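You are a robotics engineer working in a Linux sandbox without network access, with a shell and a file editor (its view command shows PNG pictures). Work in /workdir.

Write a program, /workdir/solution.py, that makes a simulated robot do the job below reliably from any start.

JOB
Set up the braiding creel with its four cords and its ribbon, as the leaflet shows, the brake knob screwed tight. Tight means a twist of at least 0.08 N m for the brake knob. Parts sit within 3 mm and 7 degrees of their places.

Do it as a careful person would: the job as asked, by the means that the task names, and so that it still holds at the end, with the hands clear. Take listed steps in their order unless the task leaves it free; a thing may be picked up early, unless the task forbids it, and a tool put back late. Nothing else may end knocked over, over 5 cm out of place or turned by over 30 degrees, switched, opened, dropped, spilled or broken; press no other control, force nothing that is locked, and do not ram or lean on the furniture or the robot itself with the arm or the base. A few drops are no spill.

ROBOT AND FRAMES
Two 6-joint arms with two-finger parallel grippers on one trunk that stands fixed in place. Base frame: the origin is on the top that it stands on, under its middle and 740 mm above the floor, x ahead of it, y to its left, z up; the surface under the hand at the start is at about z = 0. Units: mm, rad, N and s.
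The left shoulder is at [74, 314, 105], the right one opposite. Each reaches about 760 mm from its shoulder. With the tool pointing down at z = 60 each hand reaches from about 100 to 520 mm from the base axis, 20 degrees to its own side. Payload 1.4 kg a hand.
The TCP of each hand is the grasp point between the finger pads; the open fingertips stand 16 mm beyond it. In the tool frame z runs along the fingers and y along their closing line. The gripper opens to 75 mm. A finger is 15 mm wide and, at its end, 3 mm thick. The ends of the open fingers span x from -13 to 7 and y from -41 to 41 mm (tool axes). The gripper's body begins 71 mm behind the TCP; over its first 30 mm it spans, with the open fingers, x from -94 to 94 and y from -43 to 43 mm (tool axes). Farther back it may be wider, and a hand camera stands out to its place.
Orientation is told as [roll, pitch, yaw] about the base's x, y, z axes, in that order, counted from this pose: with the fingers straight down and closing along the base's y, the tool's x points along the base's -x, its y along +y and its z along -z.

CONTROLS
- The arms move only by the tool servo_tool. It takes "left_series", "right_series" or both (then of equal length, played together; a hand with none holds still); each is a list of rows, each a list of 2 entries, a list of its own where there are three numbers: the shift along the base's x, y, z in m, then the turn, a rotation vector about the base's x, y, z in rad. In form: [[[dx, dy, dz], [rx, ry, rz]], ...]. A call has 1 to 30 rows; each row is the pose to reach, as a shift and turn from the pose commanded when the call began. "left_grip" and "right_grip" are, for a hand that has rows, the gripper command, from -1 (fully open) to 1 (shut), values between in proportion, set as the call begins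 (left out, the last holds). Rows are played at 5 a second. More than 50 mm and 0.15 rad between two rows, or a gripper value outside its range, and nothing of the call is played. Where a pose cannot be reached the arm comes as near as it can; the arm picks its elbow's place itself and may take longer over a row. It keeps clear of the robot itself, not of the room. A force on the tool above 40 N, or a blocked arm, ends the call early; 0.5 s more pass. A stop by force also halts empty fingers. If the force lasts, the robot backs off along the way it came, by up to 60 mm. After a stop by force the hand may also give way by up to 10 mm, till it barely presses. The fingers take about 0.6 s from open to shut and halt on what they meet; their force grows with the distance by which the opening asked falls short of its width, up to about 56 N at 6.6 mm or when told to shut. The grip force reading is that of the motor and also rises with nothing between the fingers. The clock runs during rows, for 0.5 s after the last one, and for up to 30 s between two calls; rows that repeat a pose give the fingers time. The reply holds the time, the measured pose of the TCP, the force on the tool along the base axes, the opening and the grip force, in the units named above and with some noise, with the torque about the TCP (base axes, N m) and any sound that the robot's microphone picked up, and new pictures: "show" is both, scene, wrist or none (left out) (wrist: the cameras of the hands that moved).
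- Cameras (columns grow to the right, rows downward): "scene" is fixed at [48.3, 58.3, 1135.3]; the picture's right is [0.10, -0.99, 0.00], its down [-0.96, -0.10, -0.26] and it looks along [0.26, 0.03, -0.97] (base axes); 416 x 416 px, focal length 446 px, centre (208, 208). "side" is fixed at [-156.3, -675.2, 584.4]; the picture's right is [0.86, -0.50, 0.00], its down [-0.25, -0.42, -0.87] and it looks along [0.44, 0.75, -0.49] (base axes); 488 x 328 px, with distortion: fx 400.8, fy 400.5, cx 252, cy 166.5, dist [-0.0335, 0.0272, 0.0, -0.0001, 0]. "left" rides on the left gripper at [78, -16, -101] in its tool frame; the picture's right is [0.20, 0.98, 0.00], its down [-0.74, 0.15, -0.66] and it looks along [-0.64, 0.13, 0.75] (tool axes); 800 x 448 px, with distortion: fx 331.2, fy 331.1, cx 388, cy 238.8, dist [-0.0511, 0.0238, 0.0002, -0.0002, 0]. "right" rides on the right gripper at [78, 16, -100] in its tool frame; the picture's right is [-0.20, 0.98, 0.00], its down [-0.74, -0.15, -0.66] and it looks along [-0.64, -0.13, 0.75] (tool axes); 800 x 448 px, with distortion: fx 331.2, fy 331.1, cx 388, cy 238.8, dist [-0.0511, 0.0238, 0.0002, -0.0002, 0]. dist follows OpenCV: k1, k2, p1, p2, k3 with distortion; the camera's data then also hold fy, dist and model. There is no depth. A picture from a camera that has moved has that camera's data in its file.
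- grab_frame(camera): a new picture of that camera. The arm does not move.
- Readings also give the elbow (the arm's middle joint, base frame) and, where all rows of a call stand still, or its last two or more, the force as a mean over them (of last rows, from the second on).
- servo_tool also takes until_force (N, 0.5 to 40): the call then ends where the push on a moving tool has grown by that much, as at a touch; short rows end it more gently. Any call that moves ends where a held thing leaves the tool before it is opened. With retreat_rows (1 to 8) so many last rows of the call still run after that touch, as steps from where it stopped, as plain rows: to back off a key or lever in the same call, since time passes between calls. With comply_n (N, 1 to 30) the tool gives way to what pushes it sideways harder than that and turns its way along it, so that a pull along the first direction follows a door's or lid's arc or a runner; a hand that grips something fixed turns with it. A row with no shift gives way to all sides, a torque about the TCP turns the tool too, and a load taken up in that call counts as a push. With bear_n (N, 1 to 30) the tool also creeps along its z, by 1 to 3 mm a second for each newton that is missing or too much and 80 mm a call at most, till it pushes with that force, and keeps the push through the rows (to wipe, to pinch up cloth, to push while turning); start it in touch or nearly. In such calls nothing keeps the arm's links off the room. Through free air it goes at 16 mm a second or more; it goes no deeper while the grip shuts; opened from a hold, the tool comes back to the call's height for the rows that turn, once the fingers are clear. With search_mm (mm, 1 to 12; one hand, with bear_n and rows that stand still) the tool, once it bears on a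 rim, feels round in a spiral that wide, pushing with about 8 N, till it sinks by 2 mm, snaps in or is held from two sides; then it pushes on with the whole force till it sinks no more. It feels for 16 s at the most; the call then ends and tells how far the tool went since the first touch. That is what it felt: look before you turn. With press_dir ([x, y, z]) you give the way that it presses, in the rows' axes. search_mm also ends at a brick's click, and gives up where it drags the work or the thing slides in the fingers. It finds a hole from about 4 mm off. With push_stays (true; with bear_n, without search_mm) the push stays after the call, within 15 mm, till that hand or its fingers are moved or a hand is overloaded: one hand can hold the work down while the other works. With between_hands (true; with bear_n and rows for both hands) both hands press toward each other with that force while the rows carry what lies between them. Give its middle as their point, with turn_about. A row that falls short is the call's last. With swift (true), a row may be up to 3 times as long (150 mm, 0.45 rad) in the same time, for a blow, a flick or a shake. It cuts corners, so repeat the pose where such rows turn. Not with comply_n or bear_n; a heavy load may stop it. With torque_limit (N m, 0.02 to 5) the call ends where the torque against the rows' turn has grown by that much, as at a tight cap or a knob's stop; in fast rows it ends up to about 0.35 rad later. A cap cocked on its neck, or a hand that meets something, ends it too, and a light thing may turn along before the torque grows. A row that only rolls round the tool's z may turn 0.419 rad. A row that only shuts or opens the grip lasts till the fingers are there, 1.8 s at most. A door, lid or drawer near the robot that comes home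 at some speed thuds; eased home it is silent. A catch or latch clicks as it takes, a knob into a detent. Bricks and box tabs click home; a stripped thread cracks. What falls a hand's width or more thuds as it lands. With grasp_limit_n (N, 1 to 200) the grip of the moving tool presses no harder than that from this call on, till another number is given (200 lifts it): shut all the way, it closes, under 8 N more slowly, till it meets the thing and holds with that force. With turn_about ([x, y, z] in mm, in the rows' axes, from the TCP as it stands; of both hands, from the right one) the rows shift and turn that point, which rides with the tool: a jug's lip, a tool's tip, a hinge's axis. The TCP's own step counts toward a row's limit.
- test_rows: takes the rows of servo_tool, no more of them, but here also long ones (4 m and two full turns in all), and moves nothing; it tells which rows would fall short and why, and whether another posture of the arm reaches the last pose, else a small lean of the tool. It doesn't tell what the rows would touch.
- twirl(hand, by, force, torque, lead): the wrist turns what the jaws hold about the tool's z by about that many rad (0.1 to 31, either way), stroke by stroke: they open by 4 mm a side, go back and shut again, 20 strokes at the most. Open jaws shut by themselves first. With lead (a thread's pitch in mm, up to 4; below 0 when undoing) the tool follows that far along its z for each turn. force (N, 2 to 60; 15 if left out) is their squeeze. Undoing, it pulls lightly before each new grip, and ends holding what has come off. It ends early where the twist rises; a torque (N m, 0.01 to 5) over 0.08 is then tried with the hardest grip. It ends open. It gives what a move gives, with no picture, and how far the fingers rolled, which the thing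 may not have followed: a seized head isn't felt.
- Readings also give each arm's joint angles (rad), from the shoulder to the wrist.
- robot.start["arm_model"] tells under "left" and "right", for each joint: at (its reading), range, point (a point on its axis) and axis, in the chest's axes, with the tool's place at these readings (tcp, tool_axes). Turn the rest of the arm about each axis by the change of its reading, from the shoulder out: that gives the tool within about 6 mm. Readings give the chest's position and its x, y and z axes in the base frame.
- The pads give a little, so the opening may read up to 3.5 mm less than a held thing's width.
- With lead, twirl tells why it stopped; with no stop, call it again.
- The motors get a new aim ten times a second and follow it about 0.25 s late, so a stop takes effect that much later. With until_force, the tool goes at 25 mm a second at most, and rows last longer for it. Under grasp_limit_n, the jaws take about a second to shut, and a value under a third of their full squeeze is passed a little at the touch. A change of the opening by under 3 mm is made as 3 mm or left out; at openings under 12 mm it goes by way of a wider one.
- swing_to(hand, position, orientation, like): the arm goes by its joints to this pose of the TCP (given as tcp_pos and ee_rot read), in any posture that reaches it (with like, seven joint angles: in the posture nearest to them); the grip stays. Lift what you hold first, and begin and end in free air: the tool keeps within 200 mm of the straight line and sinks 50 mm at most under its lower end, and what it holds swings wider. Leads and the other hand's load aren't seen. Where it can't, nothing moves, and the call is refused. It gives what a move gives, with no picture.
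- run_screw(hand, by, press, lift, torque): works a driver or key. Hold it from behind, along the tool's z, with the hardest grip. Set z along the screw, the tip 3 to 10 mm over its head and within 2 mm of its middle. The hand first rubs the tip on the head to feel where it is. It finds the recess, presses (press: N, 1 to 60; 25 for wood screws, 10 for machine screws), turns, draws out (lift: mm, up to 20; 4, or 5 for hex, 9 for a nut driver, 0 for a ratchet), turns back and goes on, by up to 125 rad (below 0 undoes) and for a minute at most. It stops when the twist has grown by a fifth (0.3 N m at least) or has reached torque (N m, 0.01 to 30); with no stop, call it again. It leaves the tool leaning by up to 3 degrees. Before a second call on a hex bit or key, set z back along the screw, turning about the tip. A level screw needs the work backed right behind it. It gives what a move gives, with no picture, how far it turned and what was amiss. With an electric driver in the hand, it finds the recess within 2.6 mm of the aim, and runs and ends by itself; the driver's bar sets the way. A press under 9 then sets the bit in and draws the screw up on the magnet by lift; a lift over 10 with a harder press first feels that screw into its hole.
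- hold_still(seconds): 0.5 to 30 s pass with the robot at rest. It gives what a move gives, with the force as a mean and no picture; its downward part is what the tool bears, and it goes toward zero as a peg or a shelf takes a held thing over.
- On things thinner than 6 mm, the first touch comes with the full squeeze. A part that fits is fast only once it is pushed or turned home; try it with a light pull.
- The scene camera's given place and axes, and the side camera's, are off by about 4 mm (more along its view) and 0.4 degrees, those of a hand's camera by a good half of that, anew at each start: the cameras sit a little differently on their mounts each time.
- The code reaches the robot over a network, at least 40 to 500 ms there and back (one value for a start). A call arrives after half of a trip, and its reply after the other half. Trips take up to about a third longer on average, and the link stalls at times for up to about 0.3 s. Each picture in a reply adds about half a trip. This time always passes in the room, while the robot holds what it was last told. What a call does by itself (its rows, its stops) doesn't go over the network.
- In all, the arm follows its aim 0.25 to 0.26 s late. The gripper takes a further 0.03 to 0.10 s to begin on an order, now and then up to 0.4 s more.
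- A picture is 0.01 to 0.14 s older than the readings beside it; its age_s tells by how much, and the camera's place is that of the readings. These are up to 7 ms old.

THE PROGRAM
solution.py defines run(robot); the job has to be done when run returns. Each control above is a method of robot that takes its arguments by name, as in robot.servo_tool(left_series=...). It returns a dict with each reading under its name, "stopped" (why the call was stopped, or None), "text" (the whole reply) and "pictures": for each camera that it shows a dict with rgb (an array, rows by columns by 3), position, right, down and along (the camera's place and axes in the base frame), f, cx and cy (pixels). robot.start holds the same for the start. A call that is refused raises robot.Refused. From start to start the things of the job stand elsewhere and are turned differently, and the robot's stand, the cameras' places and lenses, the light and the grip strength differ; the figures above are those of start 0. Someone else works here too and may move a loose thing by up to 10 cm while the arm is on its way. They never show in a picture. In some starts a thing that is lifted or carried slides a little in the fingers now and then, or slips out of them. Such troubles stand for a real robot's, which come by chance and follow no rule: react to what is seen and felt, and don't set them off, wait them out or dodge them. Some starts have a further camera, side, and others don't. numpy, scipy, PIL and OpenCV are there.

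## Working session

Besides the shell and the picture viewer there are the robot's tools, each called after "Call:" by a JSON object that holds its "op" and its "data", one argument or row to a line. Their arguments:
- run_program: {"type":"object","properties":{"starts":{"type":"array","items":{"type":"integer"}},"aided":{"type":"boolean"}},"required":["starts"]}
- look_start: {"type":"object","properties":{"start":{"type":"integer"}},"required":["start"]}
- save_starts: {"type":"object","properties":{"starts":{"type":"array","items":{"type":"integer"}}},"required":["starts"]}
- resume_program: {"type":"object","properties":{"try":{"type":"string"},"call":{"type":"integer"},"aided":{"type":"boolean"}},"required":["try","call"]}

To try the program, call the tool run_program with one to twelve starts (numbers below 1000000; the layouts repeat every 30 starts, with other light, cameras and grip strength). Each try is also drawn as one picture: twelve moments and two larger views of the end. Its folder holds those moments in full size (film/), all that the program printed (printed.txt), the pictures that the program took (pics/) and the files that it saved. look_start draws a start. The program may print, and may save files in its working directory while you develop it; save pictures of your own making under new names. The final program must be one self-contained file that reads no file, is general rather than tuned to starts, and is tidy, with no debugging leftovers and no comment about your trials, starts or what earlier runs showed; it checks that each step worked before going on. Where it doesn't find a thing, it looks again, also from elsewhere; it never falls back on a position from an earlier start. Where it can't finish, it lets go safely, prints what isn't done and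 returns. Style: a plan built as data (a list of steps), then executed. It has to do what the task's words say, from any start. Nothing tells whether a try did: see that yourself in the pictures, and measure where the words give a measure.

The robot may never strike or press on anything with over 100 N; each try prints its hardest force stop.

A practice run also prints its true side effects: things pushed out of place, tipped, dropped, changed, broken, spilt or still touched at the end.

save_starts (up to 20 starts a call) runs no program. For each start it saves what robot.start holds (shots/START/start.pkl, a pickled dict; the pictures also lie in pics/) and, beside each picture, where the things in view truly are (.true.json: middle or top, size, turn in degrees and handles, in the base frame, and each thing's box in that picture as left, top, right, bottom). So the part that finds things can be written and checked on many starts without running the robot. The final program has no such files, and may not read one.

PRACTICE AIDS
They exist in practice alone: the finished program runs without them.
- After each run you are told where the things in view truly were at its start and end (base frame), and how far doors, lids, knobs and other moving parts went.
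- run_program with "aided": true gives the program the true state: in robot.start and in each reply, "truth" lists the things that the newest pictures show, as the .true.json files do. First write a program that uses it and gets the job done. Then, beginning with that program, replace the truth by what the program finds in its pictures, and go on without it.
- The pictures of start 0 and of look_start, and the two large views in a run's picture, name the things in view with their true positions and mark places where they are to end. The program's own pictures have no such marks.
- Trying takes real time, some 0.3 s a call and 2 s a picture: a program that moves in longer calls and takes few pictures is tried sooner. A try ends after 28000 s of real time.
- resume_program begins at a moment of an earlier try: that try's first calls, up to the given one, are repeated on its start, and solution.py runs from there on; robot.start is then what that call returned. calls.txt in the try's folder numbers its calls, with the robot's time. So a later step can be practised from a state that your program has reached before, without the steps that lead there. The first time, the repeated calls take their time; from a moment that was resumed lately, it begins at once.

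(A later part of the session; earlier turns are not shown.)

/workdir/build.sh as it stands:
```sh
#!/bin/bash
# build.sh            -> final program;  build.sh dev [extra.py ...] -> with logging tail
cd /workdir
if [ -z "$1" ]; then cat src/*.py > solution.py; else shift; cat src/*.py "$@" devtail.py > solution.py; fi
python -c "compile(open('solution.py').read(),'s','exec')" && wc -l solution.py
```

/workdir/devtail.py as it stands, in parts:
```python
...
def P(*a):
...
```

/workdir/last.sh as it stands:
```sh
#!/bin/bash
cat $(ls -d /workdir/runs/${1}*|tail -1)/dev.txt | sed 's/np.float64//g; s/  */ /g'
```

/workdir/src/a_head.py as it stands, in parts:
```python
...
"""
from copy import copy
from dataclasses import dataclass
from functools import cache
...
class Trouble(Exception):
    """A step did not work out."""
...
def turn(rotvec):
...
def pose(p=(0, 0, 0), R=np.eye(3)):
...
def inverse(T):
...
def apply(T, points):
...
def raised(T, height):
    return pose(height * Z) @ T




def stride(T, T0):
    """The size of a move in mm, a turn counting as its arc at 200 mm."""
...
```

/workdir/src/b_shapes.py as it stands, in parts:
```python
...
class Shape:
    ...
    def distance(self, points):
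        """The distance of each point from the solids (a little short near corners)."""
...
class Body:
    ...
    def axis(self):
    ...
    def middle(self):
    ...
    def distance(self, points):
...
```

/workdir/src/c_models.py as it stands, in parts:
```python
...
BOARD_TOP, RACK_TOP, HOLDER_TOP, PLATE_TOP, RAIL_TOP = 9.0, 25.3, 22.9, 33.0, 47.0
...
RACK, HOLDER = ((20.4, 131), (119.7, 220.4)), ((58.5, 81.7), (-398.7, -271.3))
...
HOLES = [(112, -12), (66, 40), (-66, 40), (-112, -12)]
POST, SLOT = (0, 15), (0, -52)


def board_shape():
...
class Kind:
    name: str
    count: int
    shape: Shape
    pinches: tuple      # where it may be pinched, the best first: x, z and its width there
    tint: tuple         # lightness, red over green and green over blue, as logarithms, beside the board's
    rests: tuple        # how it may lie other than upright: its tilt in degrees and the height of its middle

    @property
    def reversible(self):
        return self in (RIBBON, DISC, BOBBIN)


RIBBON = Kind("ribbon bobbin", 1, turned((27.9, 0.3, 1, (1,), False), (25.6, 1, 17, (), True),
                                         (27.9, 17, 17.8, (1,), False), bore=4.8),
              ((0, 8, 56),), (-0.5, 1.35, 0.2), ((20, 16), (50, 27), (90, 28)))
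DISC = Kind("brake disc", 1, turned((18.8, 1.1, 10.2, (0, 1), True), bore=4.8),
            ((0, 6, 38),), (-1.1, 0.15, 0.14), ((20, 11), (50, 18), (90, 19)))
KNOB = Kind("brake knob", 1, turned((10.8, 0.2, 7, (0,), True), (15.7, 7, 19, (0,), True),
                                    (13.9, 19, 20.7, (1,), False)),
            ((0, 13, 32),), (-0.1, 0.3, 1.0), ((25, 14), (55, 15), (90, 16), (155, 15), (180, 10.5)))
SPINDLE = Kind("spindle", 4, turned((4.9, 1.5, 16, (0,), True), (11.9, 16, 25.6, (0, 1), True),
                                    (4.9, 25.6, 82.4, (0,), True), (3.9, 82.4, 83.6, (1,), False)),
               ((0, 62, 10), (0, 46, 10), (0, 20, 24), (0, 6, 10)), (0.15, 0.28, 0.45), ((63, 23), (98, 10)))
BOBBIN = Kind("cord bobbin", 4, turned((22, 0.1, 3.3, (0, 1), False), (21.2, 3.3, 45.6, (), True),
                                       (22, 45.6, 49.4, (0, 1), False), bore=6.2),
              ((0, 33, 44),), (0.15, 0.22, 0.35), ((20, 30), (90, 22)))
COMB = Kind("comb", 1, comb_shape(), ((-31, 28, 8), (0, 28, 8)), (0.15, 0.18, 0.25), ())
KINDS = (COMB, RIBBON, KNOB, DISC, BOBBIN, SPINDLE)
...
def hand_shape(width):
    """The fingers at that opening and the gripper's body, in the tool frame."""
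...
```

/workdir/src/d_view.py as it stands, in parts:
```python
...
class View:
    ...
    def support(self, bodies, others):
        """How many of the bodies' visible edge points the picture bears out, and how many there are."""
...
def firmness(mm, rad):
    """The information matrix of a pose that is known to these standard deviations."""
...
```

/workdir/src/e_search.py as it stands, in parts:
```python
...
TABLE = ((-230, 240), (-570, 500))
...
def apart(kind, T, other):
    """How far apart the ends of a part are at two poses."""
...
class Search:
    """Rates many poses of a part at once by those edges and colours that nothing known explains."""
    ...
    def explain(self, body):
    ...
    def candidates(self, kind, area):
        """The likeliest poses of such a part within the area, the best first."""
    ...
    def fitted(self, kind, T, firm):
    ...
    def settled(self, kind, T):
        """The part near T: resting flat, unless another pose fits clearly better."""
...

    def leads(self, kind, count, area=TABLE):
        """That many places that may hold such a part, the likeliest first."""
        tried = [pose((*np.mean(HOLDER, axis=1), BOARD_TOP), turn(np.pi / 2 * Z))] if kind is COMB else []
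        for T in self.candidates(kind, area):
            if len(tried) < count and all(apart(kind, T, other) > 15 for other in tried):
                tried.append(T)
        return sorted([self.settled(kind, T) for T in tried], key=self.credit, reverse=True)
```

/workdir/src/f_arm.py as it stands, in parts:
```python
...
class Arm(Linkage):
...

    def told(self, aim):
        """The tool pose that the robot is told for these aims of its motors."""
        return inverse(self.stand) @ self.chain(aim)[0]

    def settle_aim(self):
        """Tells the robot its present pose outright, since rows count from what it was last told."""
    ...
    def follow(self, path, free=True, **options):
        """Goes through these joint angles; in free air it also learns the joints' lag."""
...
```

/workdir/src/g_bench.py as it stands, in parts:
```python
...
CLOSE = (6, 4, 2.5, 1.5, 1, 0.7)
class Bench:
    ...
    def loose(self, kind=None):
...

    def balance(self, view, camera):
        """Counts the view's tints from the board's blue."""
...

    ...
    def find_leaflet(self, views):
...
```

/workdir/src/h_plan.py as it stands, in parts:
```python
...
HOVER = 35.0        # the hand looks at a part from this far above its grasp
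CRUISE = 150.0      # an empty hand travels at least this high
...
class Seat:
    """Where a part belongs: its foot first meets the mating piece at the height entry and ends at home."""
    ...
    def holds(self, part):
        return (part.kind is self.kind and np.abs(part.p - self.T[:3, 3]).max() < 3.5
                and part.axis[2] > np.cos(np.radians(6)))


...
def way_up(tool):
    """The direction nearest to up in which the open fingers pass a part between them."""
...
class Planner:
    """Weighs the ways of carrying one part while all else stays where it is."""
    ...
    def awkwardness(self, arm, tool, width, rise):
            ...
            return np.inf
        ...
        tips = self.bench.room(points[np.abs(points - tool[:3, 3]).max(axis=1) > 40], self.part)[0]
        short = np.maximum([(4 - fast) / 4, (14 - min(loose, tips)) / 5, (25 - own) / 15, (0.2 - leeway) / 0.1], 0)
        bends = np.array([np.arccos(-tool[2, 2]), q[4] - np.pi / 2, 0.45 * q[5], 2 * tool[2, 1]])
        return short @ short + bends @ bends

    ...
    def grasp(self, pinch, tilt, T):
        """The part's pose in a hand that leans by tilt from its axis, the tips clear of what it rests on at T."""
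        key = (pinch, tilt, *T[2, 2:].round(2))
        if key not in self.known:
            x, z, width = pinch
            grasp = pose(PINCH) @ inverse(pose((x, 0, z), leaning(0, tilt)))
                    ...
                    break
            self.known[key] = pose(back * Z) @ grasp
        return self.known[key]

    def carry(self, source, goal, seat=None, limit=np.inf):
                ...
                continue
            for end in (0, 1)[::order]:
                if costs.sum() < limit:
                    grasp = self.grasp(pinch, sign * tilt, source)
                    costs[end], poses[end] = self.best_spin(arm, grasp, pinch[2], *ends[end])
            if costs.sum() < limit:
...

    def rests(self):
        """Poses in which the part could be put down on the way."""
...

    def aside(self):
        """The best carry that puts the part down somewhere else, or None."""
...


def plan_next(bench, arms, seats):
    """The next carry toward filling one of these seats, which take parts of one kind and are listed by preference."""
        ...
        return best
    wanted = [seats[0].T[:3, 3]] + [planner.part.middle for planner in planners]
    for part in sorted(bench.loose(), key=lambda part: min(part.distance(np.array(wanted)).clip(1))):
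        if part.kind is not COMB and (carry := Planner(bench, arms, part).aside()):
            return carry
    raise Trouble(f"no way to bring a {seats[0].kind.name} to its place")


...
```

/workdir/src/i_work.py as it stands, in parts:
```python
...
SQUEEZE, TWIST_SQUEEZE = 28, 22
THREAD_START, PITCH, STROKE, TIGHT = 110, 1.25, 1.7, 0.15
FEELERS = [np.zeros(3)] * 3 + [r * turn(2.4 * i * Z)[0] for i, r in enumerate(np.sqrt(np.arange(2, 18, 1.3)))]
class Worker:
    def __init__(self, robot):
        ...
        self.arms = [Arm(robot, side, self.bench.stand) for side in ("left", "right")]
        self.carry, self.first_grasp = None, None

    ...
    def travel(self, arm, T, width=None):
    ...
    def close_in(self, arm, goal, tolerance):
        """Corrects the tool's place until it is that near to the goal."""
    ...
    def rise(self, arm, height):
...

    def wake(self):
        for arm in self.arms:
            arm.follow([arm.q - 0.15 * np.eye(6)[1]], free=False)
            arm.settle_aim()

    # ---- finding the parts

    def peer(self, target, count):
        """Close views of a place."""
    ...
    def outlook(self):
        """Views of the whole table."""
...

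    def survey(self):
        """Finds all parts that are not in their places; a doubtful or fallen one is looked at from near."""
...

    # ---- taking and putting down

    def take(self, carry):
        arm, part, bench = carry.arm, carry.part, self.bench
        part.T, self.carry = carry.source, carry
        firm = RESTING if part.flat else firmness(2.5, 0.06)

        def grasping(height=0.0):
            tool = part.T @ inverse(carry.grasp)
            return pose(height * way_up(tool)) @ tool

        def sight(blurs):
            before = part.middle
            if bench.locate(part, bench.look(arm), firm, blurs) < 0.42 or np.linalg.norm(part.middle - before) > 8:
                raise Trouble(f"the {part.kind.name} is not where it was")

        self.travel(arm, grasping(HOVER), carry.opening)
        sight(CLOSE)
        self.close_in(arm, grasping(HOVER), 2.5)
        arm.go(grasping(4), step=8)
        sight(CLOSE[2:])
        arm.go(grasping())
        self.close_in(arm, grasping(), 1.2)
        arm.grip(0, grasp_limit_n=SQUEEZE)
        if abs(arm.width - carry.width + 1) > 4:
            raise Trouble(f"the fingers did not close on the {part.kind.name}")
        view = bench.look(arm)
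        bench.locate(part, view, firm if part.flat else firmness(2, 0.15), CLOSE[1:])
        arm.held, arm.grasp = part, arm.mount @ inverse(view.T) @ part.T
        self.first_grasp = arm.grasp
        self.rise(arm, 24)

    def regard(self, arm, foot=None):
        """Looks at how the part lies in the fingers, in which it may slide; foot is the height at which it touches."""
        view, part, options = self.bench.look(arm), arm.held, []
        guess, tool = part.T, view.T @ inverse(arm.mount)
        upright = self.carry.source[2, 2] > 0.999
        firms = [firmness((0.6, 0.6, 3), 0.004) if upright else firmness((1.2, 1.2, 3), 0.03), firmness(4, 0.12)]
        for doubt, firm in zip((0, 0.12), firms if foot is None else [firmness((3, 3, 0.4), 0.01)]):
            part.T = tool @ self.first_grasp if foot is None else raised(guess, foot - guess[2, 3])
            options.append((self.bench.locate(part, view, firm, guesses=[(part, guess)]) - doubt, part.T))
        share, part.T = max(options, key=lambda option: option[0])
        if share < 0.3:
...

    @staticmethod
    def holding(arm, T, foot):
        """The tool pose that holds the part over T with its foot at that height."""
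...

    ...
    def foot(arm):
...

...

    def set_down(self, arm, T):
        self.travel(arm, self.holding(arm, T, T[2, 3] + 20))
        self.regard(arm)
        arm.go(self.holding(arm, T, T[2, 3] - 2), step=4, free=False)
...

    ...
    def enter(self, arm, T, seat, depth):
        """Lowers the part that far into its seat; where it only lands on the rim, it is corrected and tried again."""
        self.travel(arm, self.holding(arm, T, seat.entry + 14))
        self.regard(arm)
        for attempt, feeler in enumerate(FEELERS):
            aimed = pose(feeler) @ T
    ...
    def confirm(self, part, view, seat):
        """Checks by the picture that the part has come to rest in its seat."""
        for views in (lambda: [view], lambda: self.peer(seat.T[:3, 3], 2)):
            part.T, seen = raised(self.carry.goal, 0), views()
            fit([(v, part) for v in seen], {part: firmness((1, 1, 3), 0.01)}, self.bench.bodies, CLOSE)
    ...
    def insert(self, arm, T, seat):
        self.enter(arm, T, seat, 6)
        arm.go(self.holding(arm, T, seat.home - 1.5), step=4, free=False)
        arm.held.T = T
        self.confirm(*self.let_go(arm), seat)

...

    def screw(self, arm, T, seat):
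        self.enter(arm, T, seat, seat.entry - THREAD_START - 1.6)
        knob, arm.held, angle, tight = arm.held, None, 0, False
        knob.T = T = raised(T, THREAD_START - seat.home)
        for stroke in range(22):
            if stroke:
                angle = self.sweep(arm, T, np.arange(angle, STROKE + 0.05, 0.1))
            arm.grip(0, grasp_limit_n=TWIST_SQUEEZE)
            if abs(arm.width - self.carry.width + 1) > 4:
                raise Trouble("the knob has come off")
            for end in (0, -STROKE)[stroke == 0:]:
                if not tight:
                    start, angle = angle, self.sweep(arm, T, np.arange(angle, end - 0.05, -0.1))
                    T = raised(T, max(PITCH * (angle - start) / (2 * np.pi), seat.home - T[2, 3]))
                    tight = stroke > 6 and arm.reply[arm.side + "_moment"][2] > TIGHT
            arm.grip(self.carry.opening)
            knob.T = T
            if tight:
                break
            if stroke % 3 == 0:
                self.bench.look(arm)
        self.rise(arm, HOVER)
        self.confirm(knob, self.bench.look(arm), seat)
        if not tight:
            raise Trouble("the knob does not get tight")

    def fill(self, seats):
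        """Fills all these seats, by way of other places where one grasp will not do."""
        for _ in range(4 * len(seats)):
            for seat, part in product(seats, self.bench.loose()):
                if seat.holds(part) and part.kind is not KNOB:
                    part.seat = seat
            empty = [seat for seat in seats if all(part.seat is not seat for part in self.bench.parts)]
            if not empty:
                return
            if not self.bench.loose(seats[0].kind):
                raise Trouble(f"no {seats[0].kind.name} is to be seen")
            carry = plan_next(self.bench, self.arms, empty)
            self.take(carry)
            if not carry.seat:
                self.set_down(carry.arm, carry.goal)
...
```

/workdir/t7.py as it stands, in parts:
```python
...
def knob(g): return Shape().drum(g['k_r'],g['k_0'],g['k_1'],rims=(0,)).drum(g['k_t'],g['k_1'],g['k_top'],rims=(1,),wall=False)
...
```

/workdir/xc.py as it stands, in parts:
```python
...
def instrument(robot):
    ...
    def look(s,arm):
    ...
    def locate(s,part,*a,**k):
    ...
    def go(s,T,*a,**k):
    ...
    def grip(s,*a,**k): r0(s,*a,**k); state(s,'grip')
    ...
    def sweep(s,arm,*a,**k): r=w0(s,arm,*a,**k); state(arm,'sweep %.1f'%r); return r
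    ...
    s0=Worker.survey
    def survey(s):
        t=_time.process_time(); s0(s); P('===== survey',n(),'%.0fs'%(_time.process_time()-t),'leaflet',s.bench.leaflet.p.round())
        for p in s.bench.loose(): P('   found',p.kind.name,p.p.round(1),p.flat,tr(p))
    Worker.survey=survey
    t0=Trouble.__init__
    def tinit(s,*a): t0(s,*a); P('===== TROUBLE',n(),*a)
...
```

```bash
cd /workdir && python - <<'EOF'
p='src/c_models.py'; s=open(p).read()
s=s.replace("(0, 20, 24), (0, 6, 10))","(0, 20, 24), (0, 3, 10))"); open(p,'w').write(s)

p='src/h_plan.py'; s=open(p).read()
s=s.replace("""        short = np.maximum([(4 - fast) / 4, (14 - min(loose, tips)) / 5, (25 - own) / 15, (0.2 - leeway) / 0.1], 0)
""","""        gaze = (tool @ arm.mount)[2, 2]
        short = np.maximum([(4 - fast) / 4, (14 - min(loose, tips)) / 5, (25 - own) / 15, (0.2 - leeway) / 0.1,
                            (gaze + 0.35) / 0.3], 0)
""")
s=s.replace('''        """The part's pose in a hand that leans by tilt from its axis, the tips clear of what it rests on at T."""''',
'''        """The part's pose in a hand that leans by tilt from its axis, the tips clear of what it rests on at T.

        None where the fingers would meet the part elsewhere.
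        """''')
s=s.replace("""            self.known[key] = pose(back * Z) @ grasp
""","""            grasp = pose(back * Z) @ grasp
            free = hand_shape(width).distance(apply(grasp, self.part.shape.creases[:, :3])).min() > -0.6
            self.known[key] = grasp if free else None
""")
s=s.replace("""            for end in (0, 1)[::order]:
                if costs.sum() < limit:
                    grasp = self.grasp(pinch, sign * tilt, source)
                    costs[end]""","""            if costs.sum() >= limit or (grasp := self.grasp(pinch, sign * tilt, source)) is None:
                continue
            for end in (0, 1)[::order]:
                if costs.sum() < limit:
                    costs[end]""")
old=s[s.index('    def aside(self):'):s.index('def plan_next')]
new='''    def aside(self, wanted):
        """The best carry that puts the part down well away from the wanted places, or None."""
        best = None
        for T in self.rests():
            if np.linalg.norm(T[:3, 3] - wanted, axis=1).min() > 150:
                best = self.carry(self.part.T, T, None, best.cost - 0.3 if best else 12) or best
        return best


'''
s=s.replace(old,new)
s=s.replace("""    wanted = [seats[0].T[:3, 3]] + [planner.part.middle for planner in planners]
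    for part in sorted(bench.loose(), key=lambda part: min(part.distance(np.array(wanted)).clip(1))):
        if part.kind is not COMB and (carry := Planner(bench, arms, part).aside()):
            return carry
""","""    wanted = np.array([seats[0].T[:3, 3]] + [planner.part.middle for planner in planners])
    for part in sorted(bench.loose(), key=lambda part: part.distance(wanted).min()):
        if part.kind is not COMB and part.distance(wanted).min() < 110:
            if carry := Planner(bench, arms, part).aside(wanted):
                return carry
""")
s=s.replace("""        return (part.kind is self.kind and np.abs(part.p - self.T[:3, 3]).max() < 3.5
                and part.axis[2] > np.cos(np.radians(6)))
""","""        \"\"\"Whether the part sits here; the knob counts anywhere along its thread.\"\"\"
        off, play = part.p - self.T[:3, 3], self.entry - self.home if self.kind is KNOB else 3
        return part.kind is self.kind and np.hypot(*off[:2]) < 4 and -3 < off[2] < play and part.axis[2] > 0.993
""")
open(p,'w').write(s)

p='src/a_head.py'; s=open(p).read()
s=s.replace("from copy import copy\n","from contextlib import suppress\nfrom copy import copy\n").replace("    return pose(height * Z) @ T\n\n\n\n\ndef","    return pose(height * Z) @ T\n\n\ndef")
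open(p,'w').write(s)

p='src/e_search.py'; s=open(p).read()
s=s.replace('''    def leads(self, kind, count, area=TABLE):
        """That many places that may hold such a part, the likeliest first."""
        tried = [pose((*np.mean(HOLDER, axis=1), BOARD_TOP), turn(np.pi / 2 * Z))] if kind is COMB else []
        for T in self.candidates(kind, area):
            if len(tried) < count and all(apart(kind, T, other) > 15 for other in tried):
                tried.append(T)
        return sorted([self.settled(kind, T) for T in tried], key=self.credit, reverse=True)
''','''    def leads(self, kind, count, area=TABLE, likely=()):
        """That many finds that may be such a part, and those at the likely poses, the best first."""
        leads = [self.fitted(kind, T, firmness((1, 1, 3), 0.01)) for T in likely]
        tried = [lead.T for lead in leads if self.credit(lead) > 0.55]
        for T in self.candidates(kind, area):
            if len(tried) < count and all(apart(kind, T, other) > 15 for other in tried):
                tried.append(T)
                leads.append(self.settled(kind, T))
        return sorted(leads, key=self.credit, reverse=True)
''')
open(p,'w').write(s)

p='src/i_work.py'; s=open(p).read()
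old=s[s.index('    def survey(self):'):s.index('    # ---- taking and putting down')]
new='''    def strays(self, views):
        """The parts that were fitted but that these views do not show in their places."""
        marks = {part: sum(view.support([part], self.bench.bodies) for view in views)
                 for part in self.bench.parts if part.seat}
        return [part for part, (borne, count) in marks.items() if borne < 0.35 * count - 5]

    def survey(self, seats):
        """Finds all parts that are not in their places; a doubtful or fallen one is looked at from near."""
        bench, views = self.bench, self.outlook()
        bench.parts = [part for part in bench.parts if part.seat]
        strays = self.strays(views)
        bench.parts = [part for part in bench.parts if part not in strays]
        bench.find_leaflet(views[1::2])
        search = Search(views, bench.bodies)
        for kind in KINDS:
            missing, doubts = kind.count - sum(part.kind is kind for part in bench.parts), 0
            likely = [seat.T for seat in bench.empty(seats) if seat.kind is kind and seat in self.tried]
            likely += [COMB_STORE] * (kind is COMB)
            for lead in search.leads(kind, missing + 7, likely=likely) if missing else []:
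                credit = search.credit(lead)
                if not missing or credit < 0.28 or doubts > 3:
                    continue
                if credit < 0.56 or not lead.flat or lead.axis[2] < 0.99:
                    near = Search(self.peer(lead.middle, 3), bench.bodies)
                    area = lead.middle[:2, None] + (-50, 50)
                    leads = near.leads(kind, 5, area, [lead.T] * lead.flat) if near.views else []
                    if not leads or near.credit(leads[0]) < 0.45:
                        doubts += 1
                        continue
                    lead = leads[0]
                bench.parts.append(lead)
                search.explain(lead)
                missing -= 1

    def inspect(self):
        """A last look at the whole creel."""
        if self.strays(self.peer(np.array([0, 0, 70.0]), 3)):
            raise Trouble("a part has left its place")

'''
s=s.replace(old,new)
old=s[s.index('    def take(self, carry):'):s.index('    @staticmethod\n    def holding')]
new='''    def take(self, carry):
        """Shuts the fingers on the part."""
        arm, part, bench = carry.arm, carry.part, self.bench
        part.T, self.carry = carry.source, carry
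        firm = firmness((5, 5, 1), (0.003, 0.003, 0.05)) if part.flat else firmness(2.5, 0.06)

        def grasping(height=0.0):
            tool = part.T @ inverse(carry.grasp)
            return pose(height * way_up(tool)) @ tool

        def sight(blurs):
            view, guess = bench.look(arm), part.T
            part.T = carry.source
            if bench.locate(part, view, firm, blurs, [(part, guess)]) < 0.42 or apart(part.kind, part.T, guess) > 9:
                raise Trouble(f"the {part.kind.name} is not where it was")
            return view

        self.travel(arm, grasping(HOVER), carry.opening)
        sight(CLOSE)
        self.close_in(arm, grasping(HOVER), 2.5)
        arm.go(grasping(4), step=8)
        sight(CLOSE[2:])
        arm.go(grasping())
        self.close_in(arm, grasping(), 1.2)
        arm.grip(0, grasp_limit_n=SQUEEZE)
        if all(abs(arm.width - width + 1) > 4 for _, _, width in part.kind.pinches):
            raise Trouble(f"the fingers did not close on the {part.kind.name}")
        carry.width = arm.width + 1
        if part.axis[2] < 0.99:
            firm = firmness(2.5, 0.1)
        arm.grasp = self.first_grasp = arm.mount @ inverse(sight(CLOSE[1:]).T) @ part.T
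        arm.held = part

    def check_hold(self, arm):
        if abs(arm.width - self.carry.width + 1) > 4:
            raise Trouble(f"the {self.carry.part.kind.name} has left the fingers")

    def regard(self, arm, foot=None):
        """Looks at how the part lies in the fingers, in which it may slide; foot is the height at which it touches."""
        view, part, options = self.bench.look(arm), arm.held, []
        self.check_hold(arm)
        guess, tool = part.T, view.T @ inverse(arm.mount)
        slant = 0.004 if self.carry.source[2, 2] > 0.999 else 0.03
        firms = [(0, firmness((0.6, 0.6, 3), slant)), (0.03, firmness(4, slant)), (0.12, firmness(4, 0.12))]
        for doubt, firm in firms if foot is None else [(0, firmness((3, 3, 0.4), 0.01))]:
            part.T = tool @ self.first_grasp if foot is None else raised(guess, foot - guess[2, 3])
            options.append((self.bench.locate(part, view, firm, guesses=[(part, guess)]) - doubt, part.T))
        share, part.T = max(options, key=lambda option: option[0])
        if share < 0.3:
            part.T = guess
        arm.grasp = inverse(tool) @ part.T
        if foot is not None:
            self.first_grasp = arm.grasp

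'''
s=s.replace(old,new)
s=s.replace("""    def set_down(self, arm, T):
        self.travel(""","""    def set_down(self, arm, T):
        self.rise(arm, 24)
        self.travel(""")
s=s.replace("""tried again.\"\"\"
        self.travel(""","""tried again.\"\"\"
        self.tried.add(seat)
        self.rise(arm, 24)
        self.travel(""")
s=s.replace("self.carry, self.first_grasp = None, None","self.carry, self.first_grasp, self.last_view, self.tried = None, None, None, set()")
s=s.replace("part.T, seen = raised(self.carry.goal, 0), views()","part.T, seen = self.carry.goal, views()")
s=s.replace("""        arm.go(self.holding(arm, T, seat.home - 1.5), step=4, free=False)
        arm.held.T = T
""","""        for foot in np.linspace(seat.entry - 9, seat.home - 1.5, int(np.ceil((seat.entry - seat.home) / 14)) + 1)[1:]:
            arm.go(self.holding(arm, T, foot), step=4, free=False)
            if self.foot(arm) > foot + 7:       # it binds in the fingers, and slides home by itself once let go
                arm.go(arm.tool, free=False)
                break
        arm.held.T = T
""")
old=s[s.index('    def screw(self'):]
new='''    def screw(self, arm, T, seat):
        """Starts the knob on its stud and turns it until the wrist feels the stop twice in a row."""
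        if seat.holds(arm.held):
            T = raised(T, arm.held.p[2] - seat.home)
        else:
            self.enter(arm, T, seat, seat.entry - THREAD_START - 1.6)
            T = raised(T, THREAD_START - seat.home)
        knob, arm.held, angle, drags, twists = arm.held, None, 0, [], [0]
        for stroke in range(24):
            knob.T = T
            if stroke:
                angle = self.sweep(arm, T, np.arange(angle, STROKE + 0.05, 0.1))
            drags.append(abs(arm.twist))
            arm.grip(0, grasp_limit_n=TWIST_SQUEEZE)
            self.check_hold(arm)
            for end in (0, -STROKE)[stroke == 0:]:
                start, angle = angle, self.sweep(arm, T, np.arange(angle, end - 0.05, -0.1))
                T = raised(T, max(PITCH * (angle - start) / (2 * np.pi), seat.home - T[2, 3]))
                twists.append(arm.twist)
                if tight := min(twists[-2:]) > np.median(drags) + TIGHT:
                    break
            arm.grip(self.carry.opening)
            if tight:
                self.rise(arm, HOVER)
                return self.confirm(knob, self.bench.look(arm), seat)
            if stroke % 3 == 0:
                self.bench.look(arm)
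        raise Trouble("the knob does not get tight")

    def fill(self, seats):
        """Fills all these seats, by way of other places where one grasp will not do."""
        for _ in range(4 * len(seats) + 1):
            for seat, part in product(seats, self.bench.loose()):
                if seat.holds(part) and part.kind is not KNOB:
                    part.seat = seat
            if not self.bench.empty(seats):
                return
            if not self.bench.loose(seats[0].kind):
                raise Trouble(f"no {seats[0].kind.name} is to be seen")
            carry = plan_next(self.bench, self.arms, self.bench.empty(seats))
            self.take(carry)
            if not carry.seat:
                self.set_down(carry.arm, carry.goal)
            elif carry.part.kind is KNOB:
                self.screw(carry.arm, carry.goal, carry.seat)
            else:
                self.insert(carry.arm, carry.goal, carry.seat)
        raise Trouble("the parts do not get to their places")

    # ---- after trouble

    def put_back(self, arm):
        if arm.held:
            arm.grip(0)
            self.check_hold(arm)
            self.set_down(arm, self.carry.source)

    def back_off(self, arm):
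        arm.held = None
        if self.carry and arm is self.carry.arm and arm.tool[2, 3] < CRUISE:
            arm.grip(max(self.carry.opening, arm.width))
            self.rise(arm, 50)

    def free_hands(self):
        """Puts back what is still held, opens the fingers and goes clear."""
        for step, arm in product((self.put_back, self.back_off, self.park), self.arms):
            with suppress(Trouble, self.robot.Refused):
                if arm.stopped:
                    arm.settle_aim()
                step(arm)


# ---------------------------------------------------------------- the job

ATTEMPTS = 12
PLAN = [
    ("the ribbon bobbin on the post", [Seat(RIBBON, POST, 113, 73)]),
    ("the brake disc on the post", [Seat(DISC, POST, 113, 91)]),
    ("the brake knob screwed tight", [Seat(KNOB, POST, 113, 102.3)]),
    ("the four spindles in their holes", [Seat(SPINDLE, at, PLATE_TOP, 17) for at in HOLES]),
    ("the four cord bobbins on the spindles", [Seat(BOBBIN, at, 101, 43) for at in HOLES]),
    ("the comb in its slot", [Seat(COMB, SLOT, RAIL_TOP, 33)]),
]


def run(robot):
    worker = Worker(robot)
    worker.wake()
    for _ in range(ATTEMPTS):
        try:
            worker.survey([seat for _, seats in PLAN for seat in seats])
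            for _, seats in PLAN:
                worker.fill(seats)
            worker.inspect()
            break
        except (Trouble, robot.Refused) as trouble:
            print(f"Looking again: {trouble}")
        finally:
            worker.free_hands()
    left = [name for name, seats in PLAN if worker.bench.empty(seats)]
    print("Not done: " + "; ".join(left) if left else "The creel is set up.")
'''
s=s.replace(old,new)
s=s.replace("1.25, 1.7, 0.15","1.25, 1.7, 0.1")
s=s.replace("""    def wake(self):
        for arm in self.arms:
            arm.follow([arm.q - 0.15 * np.eye(6)[1]], free=False)
            arm.settle_aim()
""","""    def wake(self):
        \"\"\"Lifts both hands clear of the parts before anything is known about these.\"\"\"
        for arm in self.arms:
            with suppress(Trouble):
                arm.follow([arm.q - 0.15 * np.eye(6)[1]], free=False)
        self.free_hands()
""")
open(p,'w').write(s)

p='src/f_arm.py'; s=open(p).read()
s=s.replace("""    def told(self, aim):""","""    @property
    def twist(self):
        \"\"\"The torque on the tool about the vertical, the wrist's own friction included.\"\"\"
        return self.reply[self.side + "_moment"][2]

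    def told(self, aim):""")
open(p,'w').write(s)
p='src/g_bench.py'; s=open(p).read()
s=s.replace("""    def balance(self""","""    def empty(self, seats):
        return [seat for seat in seats if all(part.seat is not seat for part in self.parts)]

    def balance(self""")
open(p,'w').write(s)
p='src/c_models.py'; s=open(p).read()
s=s.replace("POST, SLOT = (0, 15), (0, -52)\n","POST, SLOT = (0, 15), (0, -52)\nCOMB_STORE = pose((*np.mean(HOLDER, axis=1), BOARD_TOP), turn(np.pi / 2 * Z))\n")
open(p,'w').write(s)
s=open('xc.py').read()
s=s.replace("def survey(s):\n        t=_time.process_time(); s0(s);","def survey(s,*a):\n        t=_time.process_time(); s0(s,*a);")
s=s.replace("    t0=Trouble.__init__","""    st0=Worker.strays
    def strays(s,views):
        P('  seated',' '.join('%s %.0f/%d'%(p.kind.name[-6:],*sum(v.support([p],s.bench.bodies) for v in views)) for p in s.bench.parts if p.seat)); return st0(s,views)
    Worker.strays=strays
    le0=Search.leads
    def leads(s,kind,*a,**k):
        r=le0(s,kind,*a,**k); P('  leads',kind.name,len(s.views),' '.join('%.2f%s t%.0f'%(s.credit(p),p.middle.round().astype(int),np.degrees(np.arccos(np.clip(p.axis[2],-1,1)))) for p in r[:kind.count+2])); return r
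    Search.leads=leads
    t0=Trouble.__init__""")
open('xc.py','w').write(s)
EOF
export OMP_NUM_THREADS=1 OPENBLAS_NUM_THREADS=1; (timeout 560 python t35.py 0 5 > v/o1.txt 2>&1 &  timeout 560 python t35.py 5 10 > v/o2.txt 2>&1; wait); cat v/o1.txt v/o2.txt | grep -v "^    " | sed 's/ | spL t[0-9]* p10 r[-0-9/]* c0\.[0-9]//g; s/ | boL t[0-9]* p44 r[-0-9/]* c0\.[0-9] / /g; s/ az0//g'
```

```text
37 | boR t32 p56 r49/-1 c1.5 | diR t0 p38 r35/25 c4.0>[  -5 -205] | diL t8 p38 r6/-6 c0.6 | knR t0 p32 r1/-19 c2.6>[ -65 -160] | knL t8 p32 r-6/-6 c0.0 | spL t-98 p10 r-106/2 c8.7>[-113 -181] az119 (13s) | spL t-60 p10 r3/-46 c3.9 | boL t16 p44 r-5/1 c0.2 | boL t16 p44 r25/-3 c0.4 | coL t32 p8 r-38/40 c1.2 30s
39 | boL t32 p56 r22/-3 c1.3 | diR t8 p38 r-4/-6 c3.9>[  -5 -160] | diL t8 p38 r2/-3 c0.6 | knR t0 p32 r4/0 c3.5>[ -65 -160] | knL t8 p32 r7/-3 c0.6 | spL t-68 p10 r97/-49 c4.4 | boL t16 p44 r0/5 c0.2 | boL t8 p44 r-6/-3 c0.0 | coR t16 p8 r-83/51 c1.2 18s
43 | boR t32 p56 r-45/6 c1.5 | diR t0 p38 r4/-2 c4.2>[ -65 -160] | diL t8 p38 r7/-2 c0.8 | knR t8 p32 r3/-32 c3.8>[  -5 -115] | knL t8 p32 r-2/-2 c1.1 | spR t32 p10 r0/-1 c0.7 | spL t110 p10 r-34/-100 c10.6>[ -44 -148] az-149 (10s) | spL t-68 p10 r94/-50 c5.1 (14s) | boL t16 p44 r6/6 c0.2 | boL t42 p44 r-14/-3 c1.2 | coR t16 p8 r-85/49 c1.0 50s
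44 | boL t24 p56 r26/-4 c0.7 | diR t0 p38 r-51/12 c4.1>[  55 -205] | diL t8 p38 r4/-4 c0.6 | knR t24 p32 r13/2 c3.0>[ -65 -160] | knL t8 p32 r0/-4 c0.0 | boL t0 p44 r-28/0 c0.1>[ -65 -160] | spL t-88 p24 r18/15 c8.5>[  76 -172] az150 (6s) | spL t-68 p10 r17/-39 c4.0 | boL t8 p44 r-1/1 c0.0 | boL t8 p44 r-48/32 c0.5 | coL t24 p8 r-34/45 c0.7 27s
45 | boL t24 p56 r11/-4 c0.6 | diR t0 p38 r-6/-2 c4.3>[ -65 -160] | diL t8 p38 r5/-4 c0.9 | knR t16 p32 r-1/-18 c4.2>[  -5 -115] | knL t8 p32 r-4/-4 c1.6 (5s) | spL t-68 p10 r102/-56 c4.7 | boL t16 p44 r-4/4 c0.2 | boL t8 p44 r6/-5 c0.0 | coR t24 p8 r-87/50 c1.3 28s
47 | boR t32 p56 r-25/0 c1.3 | diR t0 p38 r3/5 c4.0>[ -65 -205] | diL t8 p38 r-3/7 c0.6 | knR t16 p32 r55/-5 c3.4>[ -65 -160] | knL t8 p32 r-7/7 c0.0 | boL t16 p44 r-5/0 c0.2 | boL t8 p44 r36/-5 c0.1 | coL t32 p8 r-39/38 c1.2 16s
50 | boR t24 p56 r-5/-3 c0.6 | diR t0 p38 r-5/-1 c3.6>[ -65 -205] | diL t8 p38 r2/2 c0.6 | knR t8 p32 r-7/4 c3.0>[ -65 -160] | knL t8 p32 r-1/2 c0.1 | spL t110 p10 r10/-98 c11.8>[ -44 -103] az-149 (11s) | spL t-68 p10 r100/-50 c5.0 (11s) | boL t16 p44 r-3/9 c0.2 | boL t8 p44 r-46/6 c0.2 | coR t16 p8 r-84/55 c0.9 34s
52 | boR t16 p56 r-6/-10 c3.8>[  55 -205] | boL t16 p56 r-4/4 c0.4 | diR t0 p38 r2/14 c3.8>[ -65 -205] | diL t8 p38 r6/4 c0.6 | knR t16 p32 r-3/-1 c3.1>[  -5 -160] | knL t8 p32 r-3/4 c0.3 | spL t110 p10 r-7/-106 c10.4>[ -44 -148] az-149 (10s) | spL t-68 p10 r90/-55 c5.0 (13s) | boL t16 p44 r-2/-2 c0.2 | boL t42 p44 r-4/3 c1.3 | coR t32 p8 r-82/56 c1.9 46s
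54 | boR t32 p56 r31/0 c1.4 | diR t0 p38 r0/5 c4.0>[ -65 -205] | diL t8 p38 r-3/-7 c0.6 | knR t0 p32 r11/3 c2.6>[-125 -160] | knL t8 p32 r2/-7 c0.0 | spL t110 p10 r-2/-96 c10.2>[ -44 -193] az-149 (10s) | spL t-68 p10 r101/-53 c5.0 (11s) | boL t16 p44 r-2/0 c0.2 | boL t32 p44 r-11/29 c0.6 | coL t32 p8 r-38/39 c1.2 37s
63 | boR t32 p56 r-55/7 c1.6 | diR t0 p38 r-4/-2 c3.9>[ -65 -160] | diL t8 p38 r-3/2 c0.6 | knR t24 p32 r5/7 c3.6>[  -5 -160] | knL t8 p32 r5/2 c0.5 | spR t24 p10 r-7/0 c0.4 | spL t110 p10 r-15/-100 c11.3>[ -44 -103] az-149 (11s) | spL t-60 p10 r98/-50 c5.1 (14s) | boL t16 p44 r-3/9 c0.2 | boL t8 p44 r-40/3 c0.1 | coR t16 p8 r-86/50 c0.9 50s
```

```bash
cd /workdir && python - <<'EOF'
p='src/i_work.py'; s=open(p).read()
s=s.replace("            T = raised(T, arm.held.p[2] - seat.home)\n","            T = arm.held.T\n"); open(p,'w').write(s)
EOF
echo "ATTEMPTS=5" >> xc.py; for r in 024_start0 025_start31 025_start32; do ./last.sh $r | grep -A2 " grip " | grep locate | awk '{print $2, ($3 ~ /^0/ ? $3 : $4)}' | sort | awk '{a[$1]=a[$1]" "$2} END{for(k in a) printf "%s%s; ",k,a[k]; print ""}'; done; ./build.sh dev xc.py; nohup sh -c 'sleep 400; ps aux --sort=-%cpu | head -8 | cut -c1-200; free -m' > v/ps.txt 2>&1 &
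```

```text
spindle 0.73 0.80 0.80 0.81; brake 0.61 0.67 0.72 0.81 0.87 0.87; comb 0.62; ribbon 0.84; cord 0.76 0.79 0.81 0.84; 
spindle 0.71 0.78 0.81 0.83; brake 0.68 0.72 0.76 0.77 0.81 0.85; ribbon 0.65; cord 0.59 0.62 0.69 0.70 0.70 0.70 0.70 0.72 0.74 0.78 0.78; 
spindle 0.69 0.70 0.72 0.85; brake 0.65 0.73 0.75 0.82 0.83 0.87; comb 0.72; ribbon 0.80; cord 0.67 0.70 0.76 0.81; 
1818 solution.py
```

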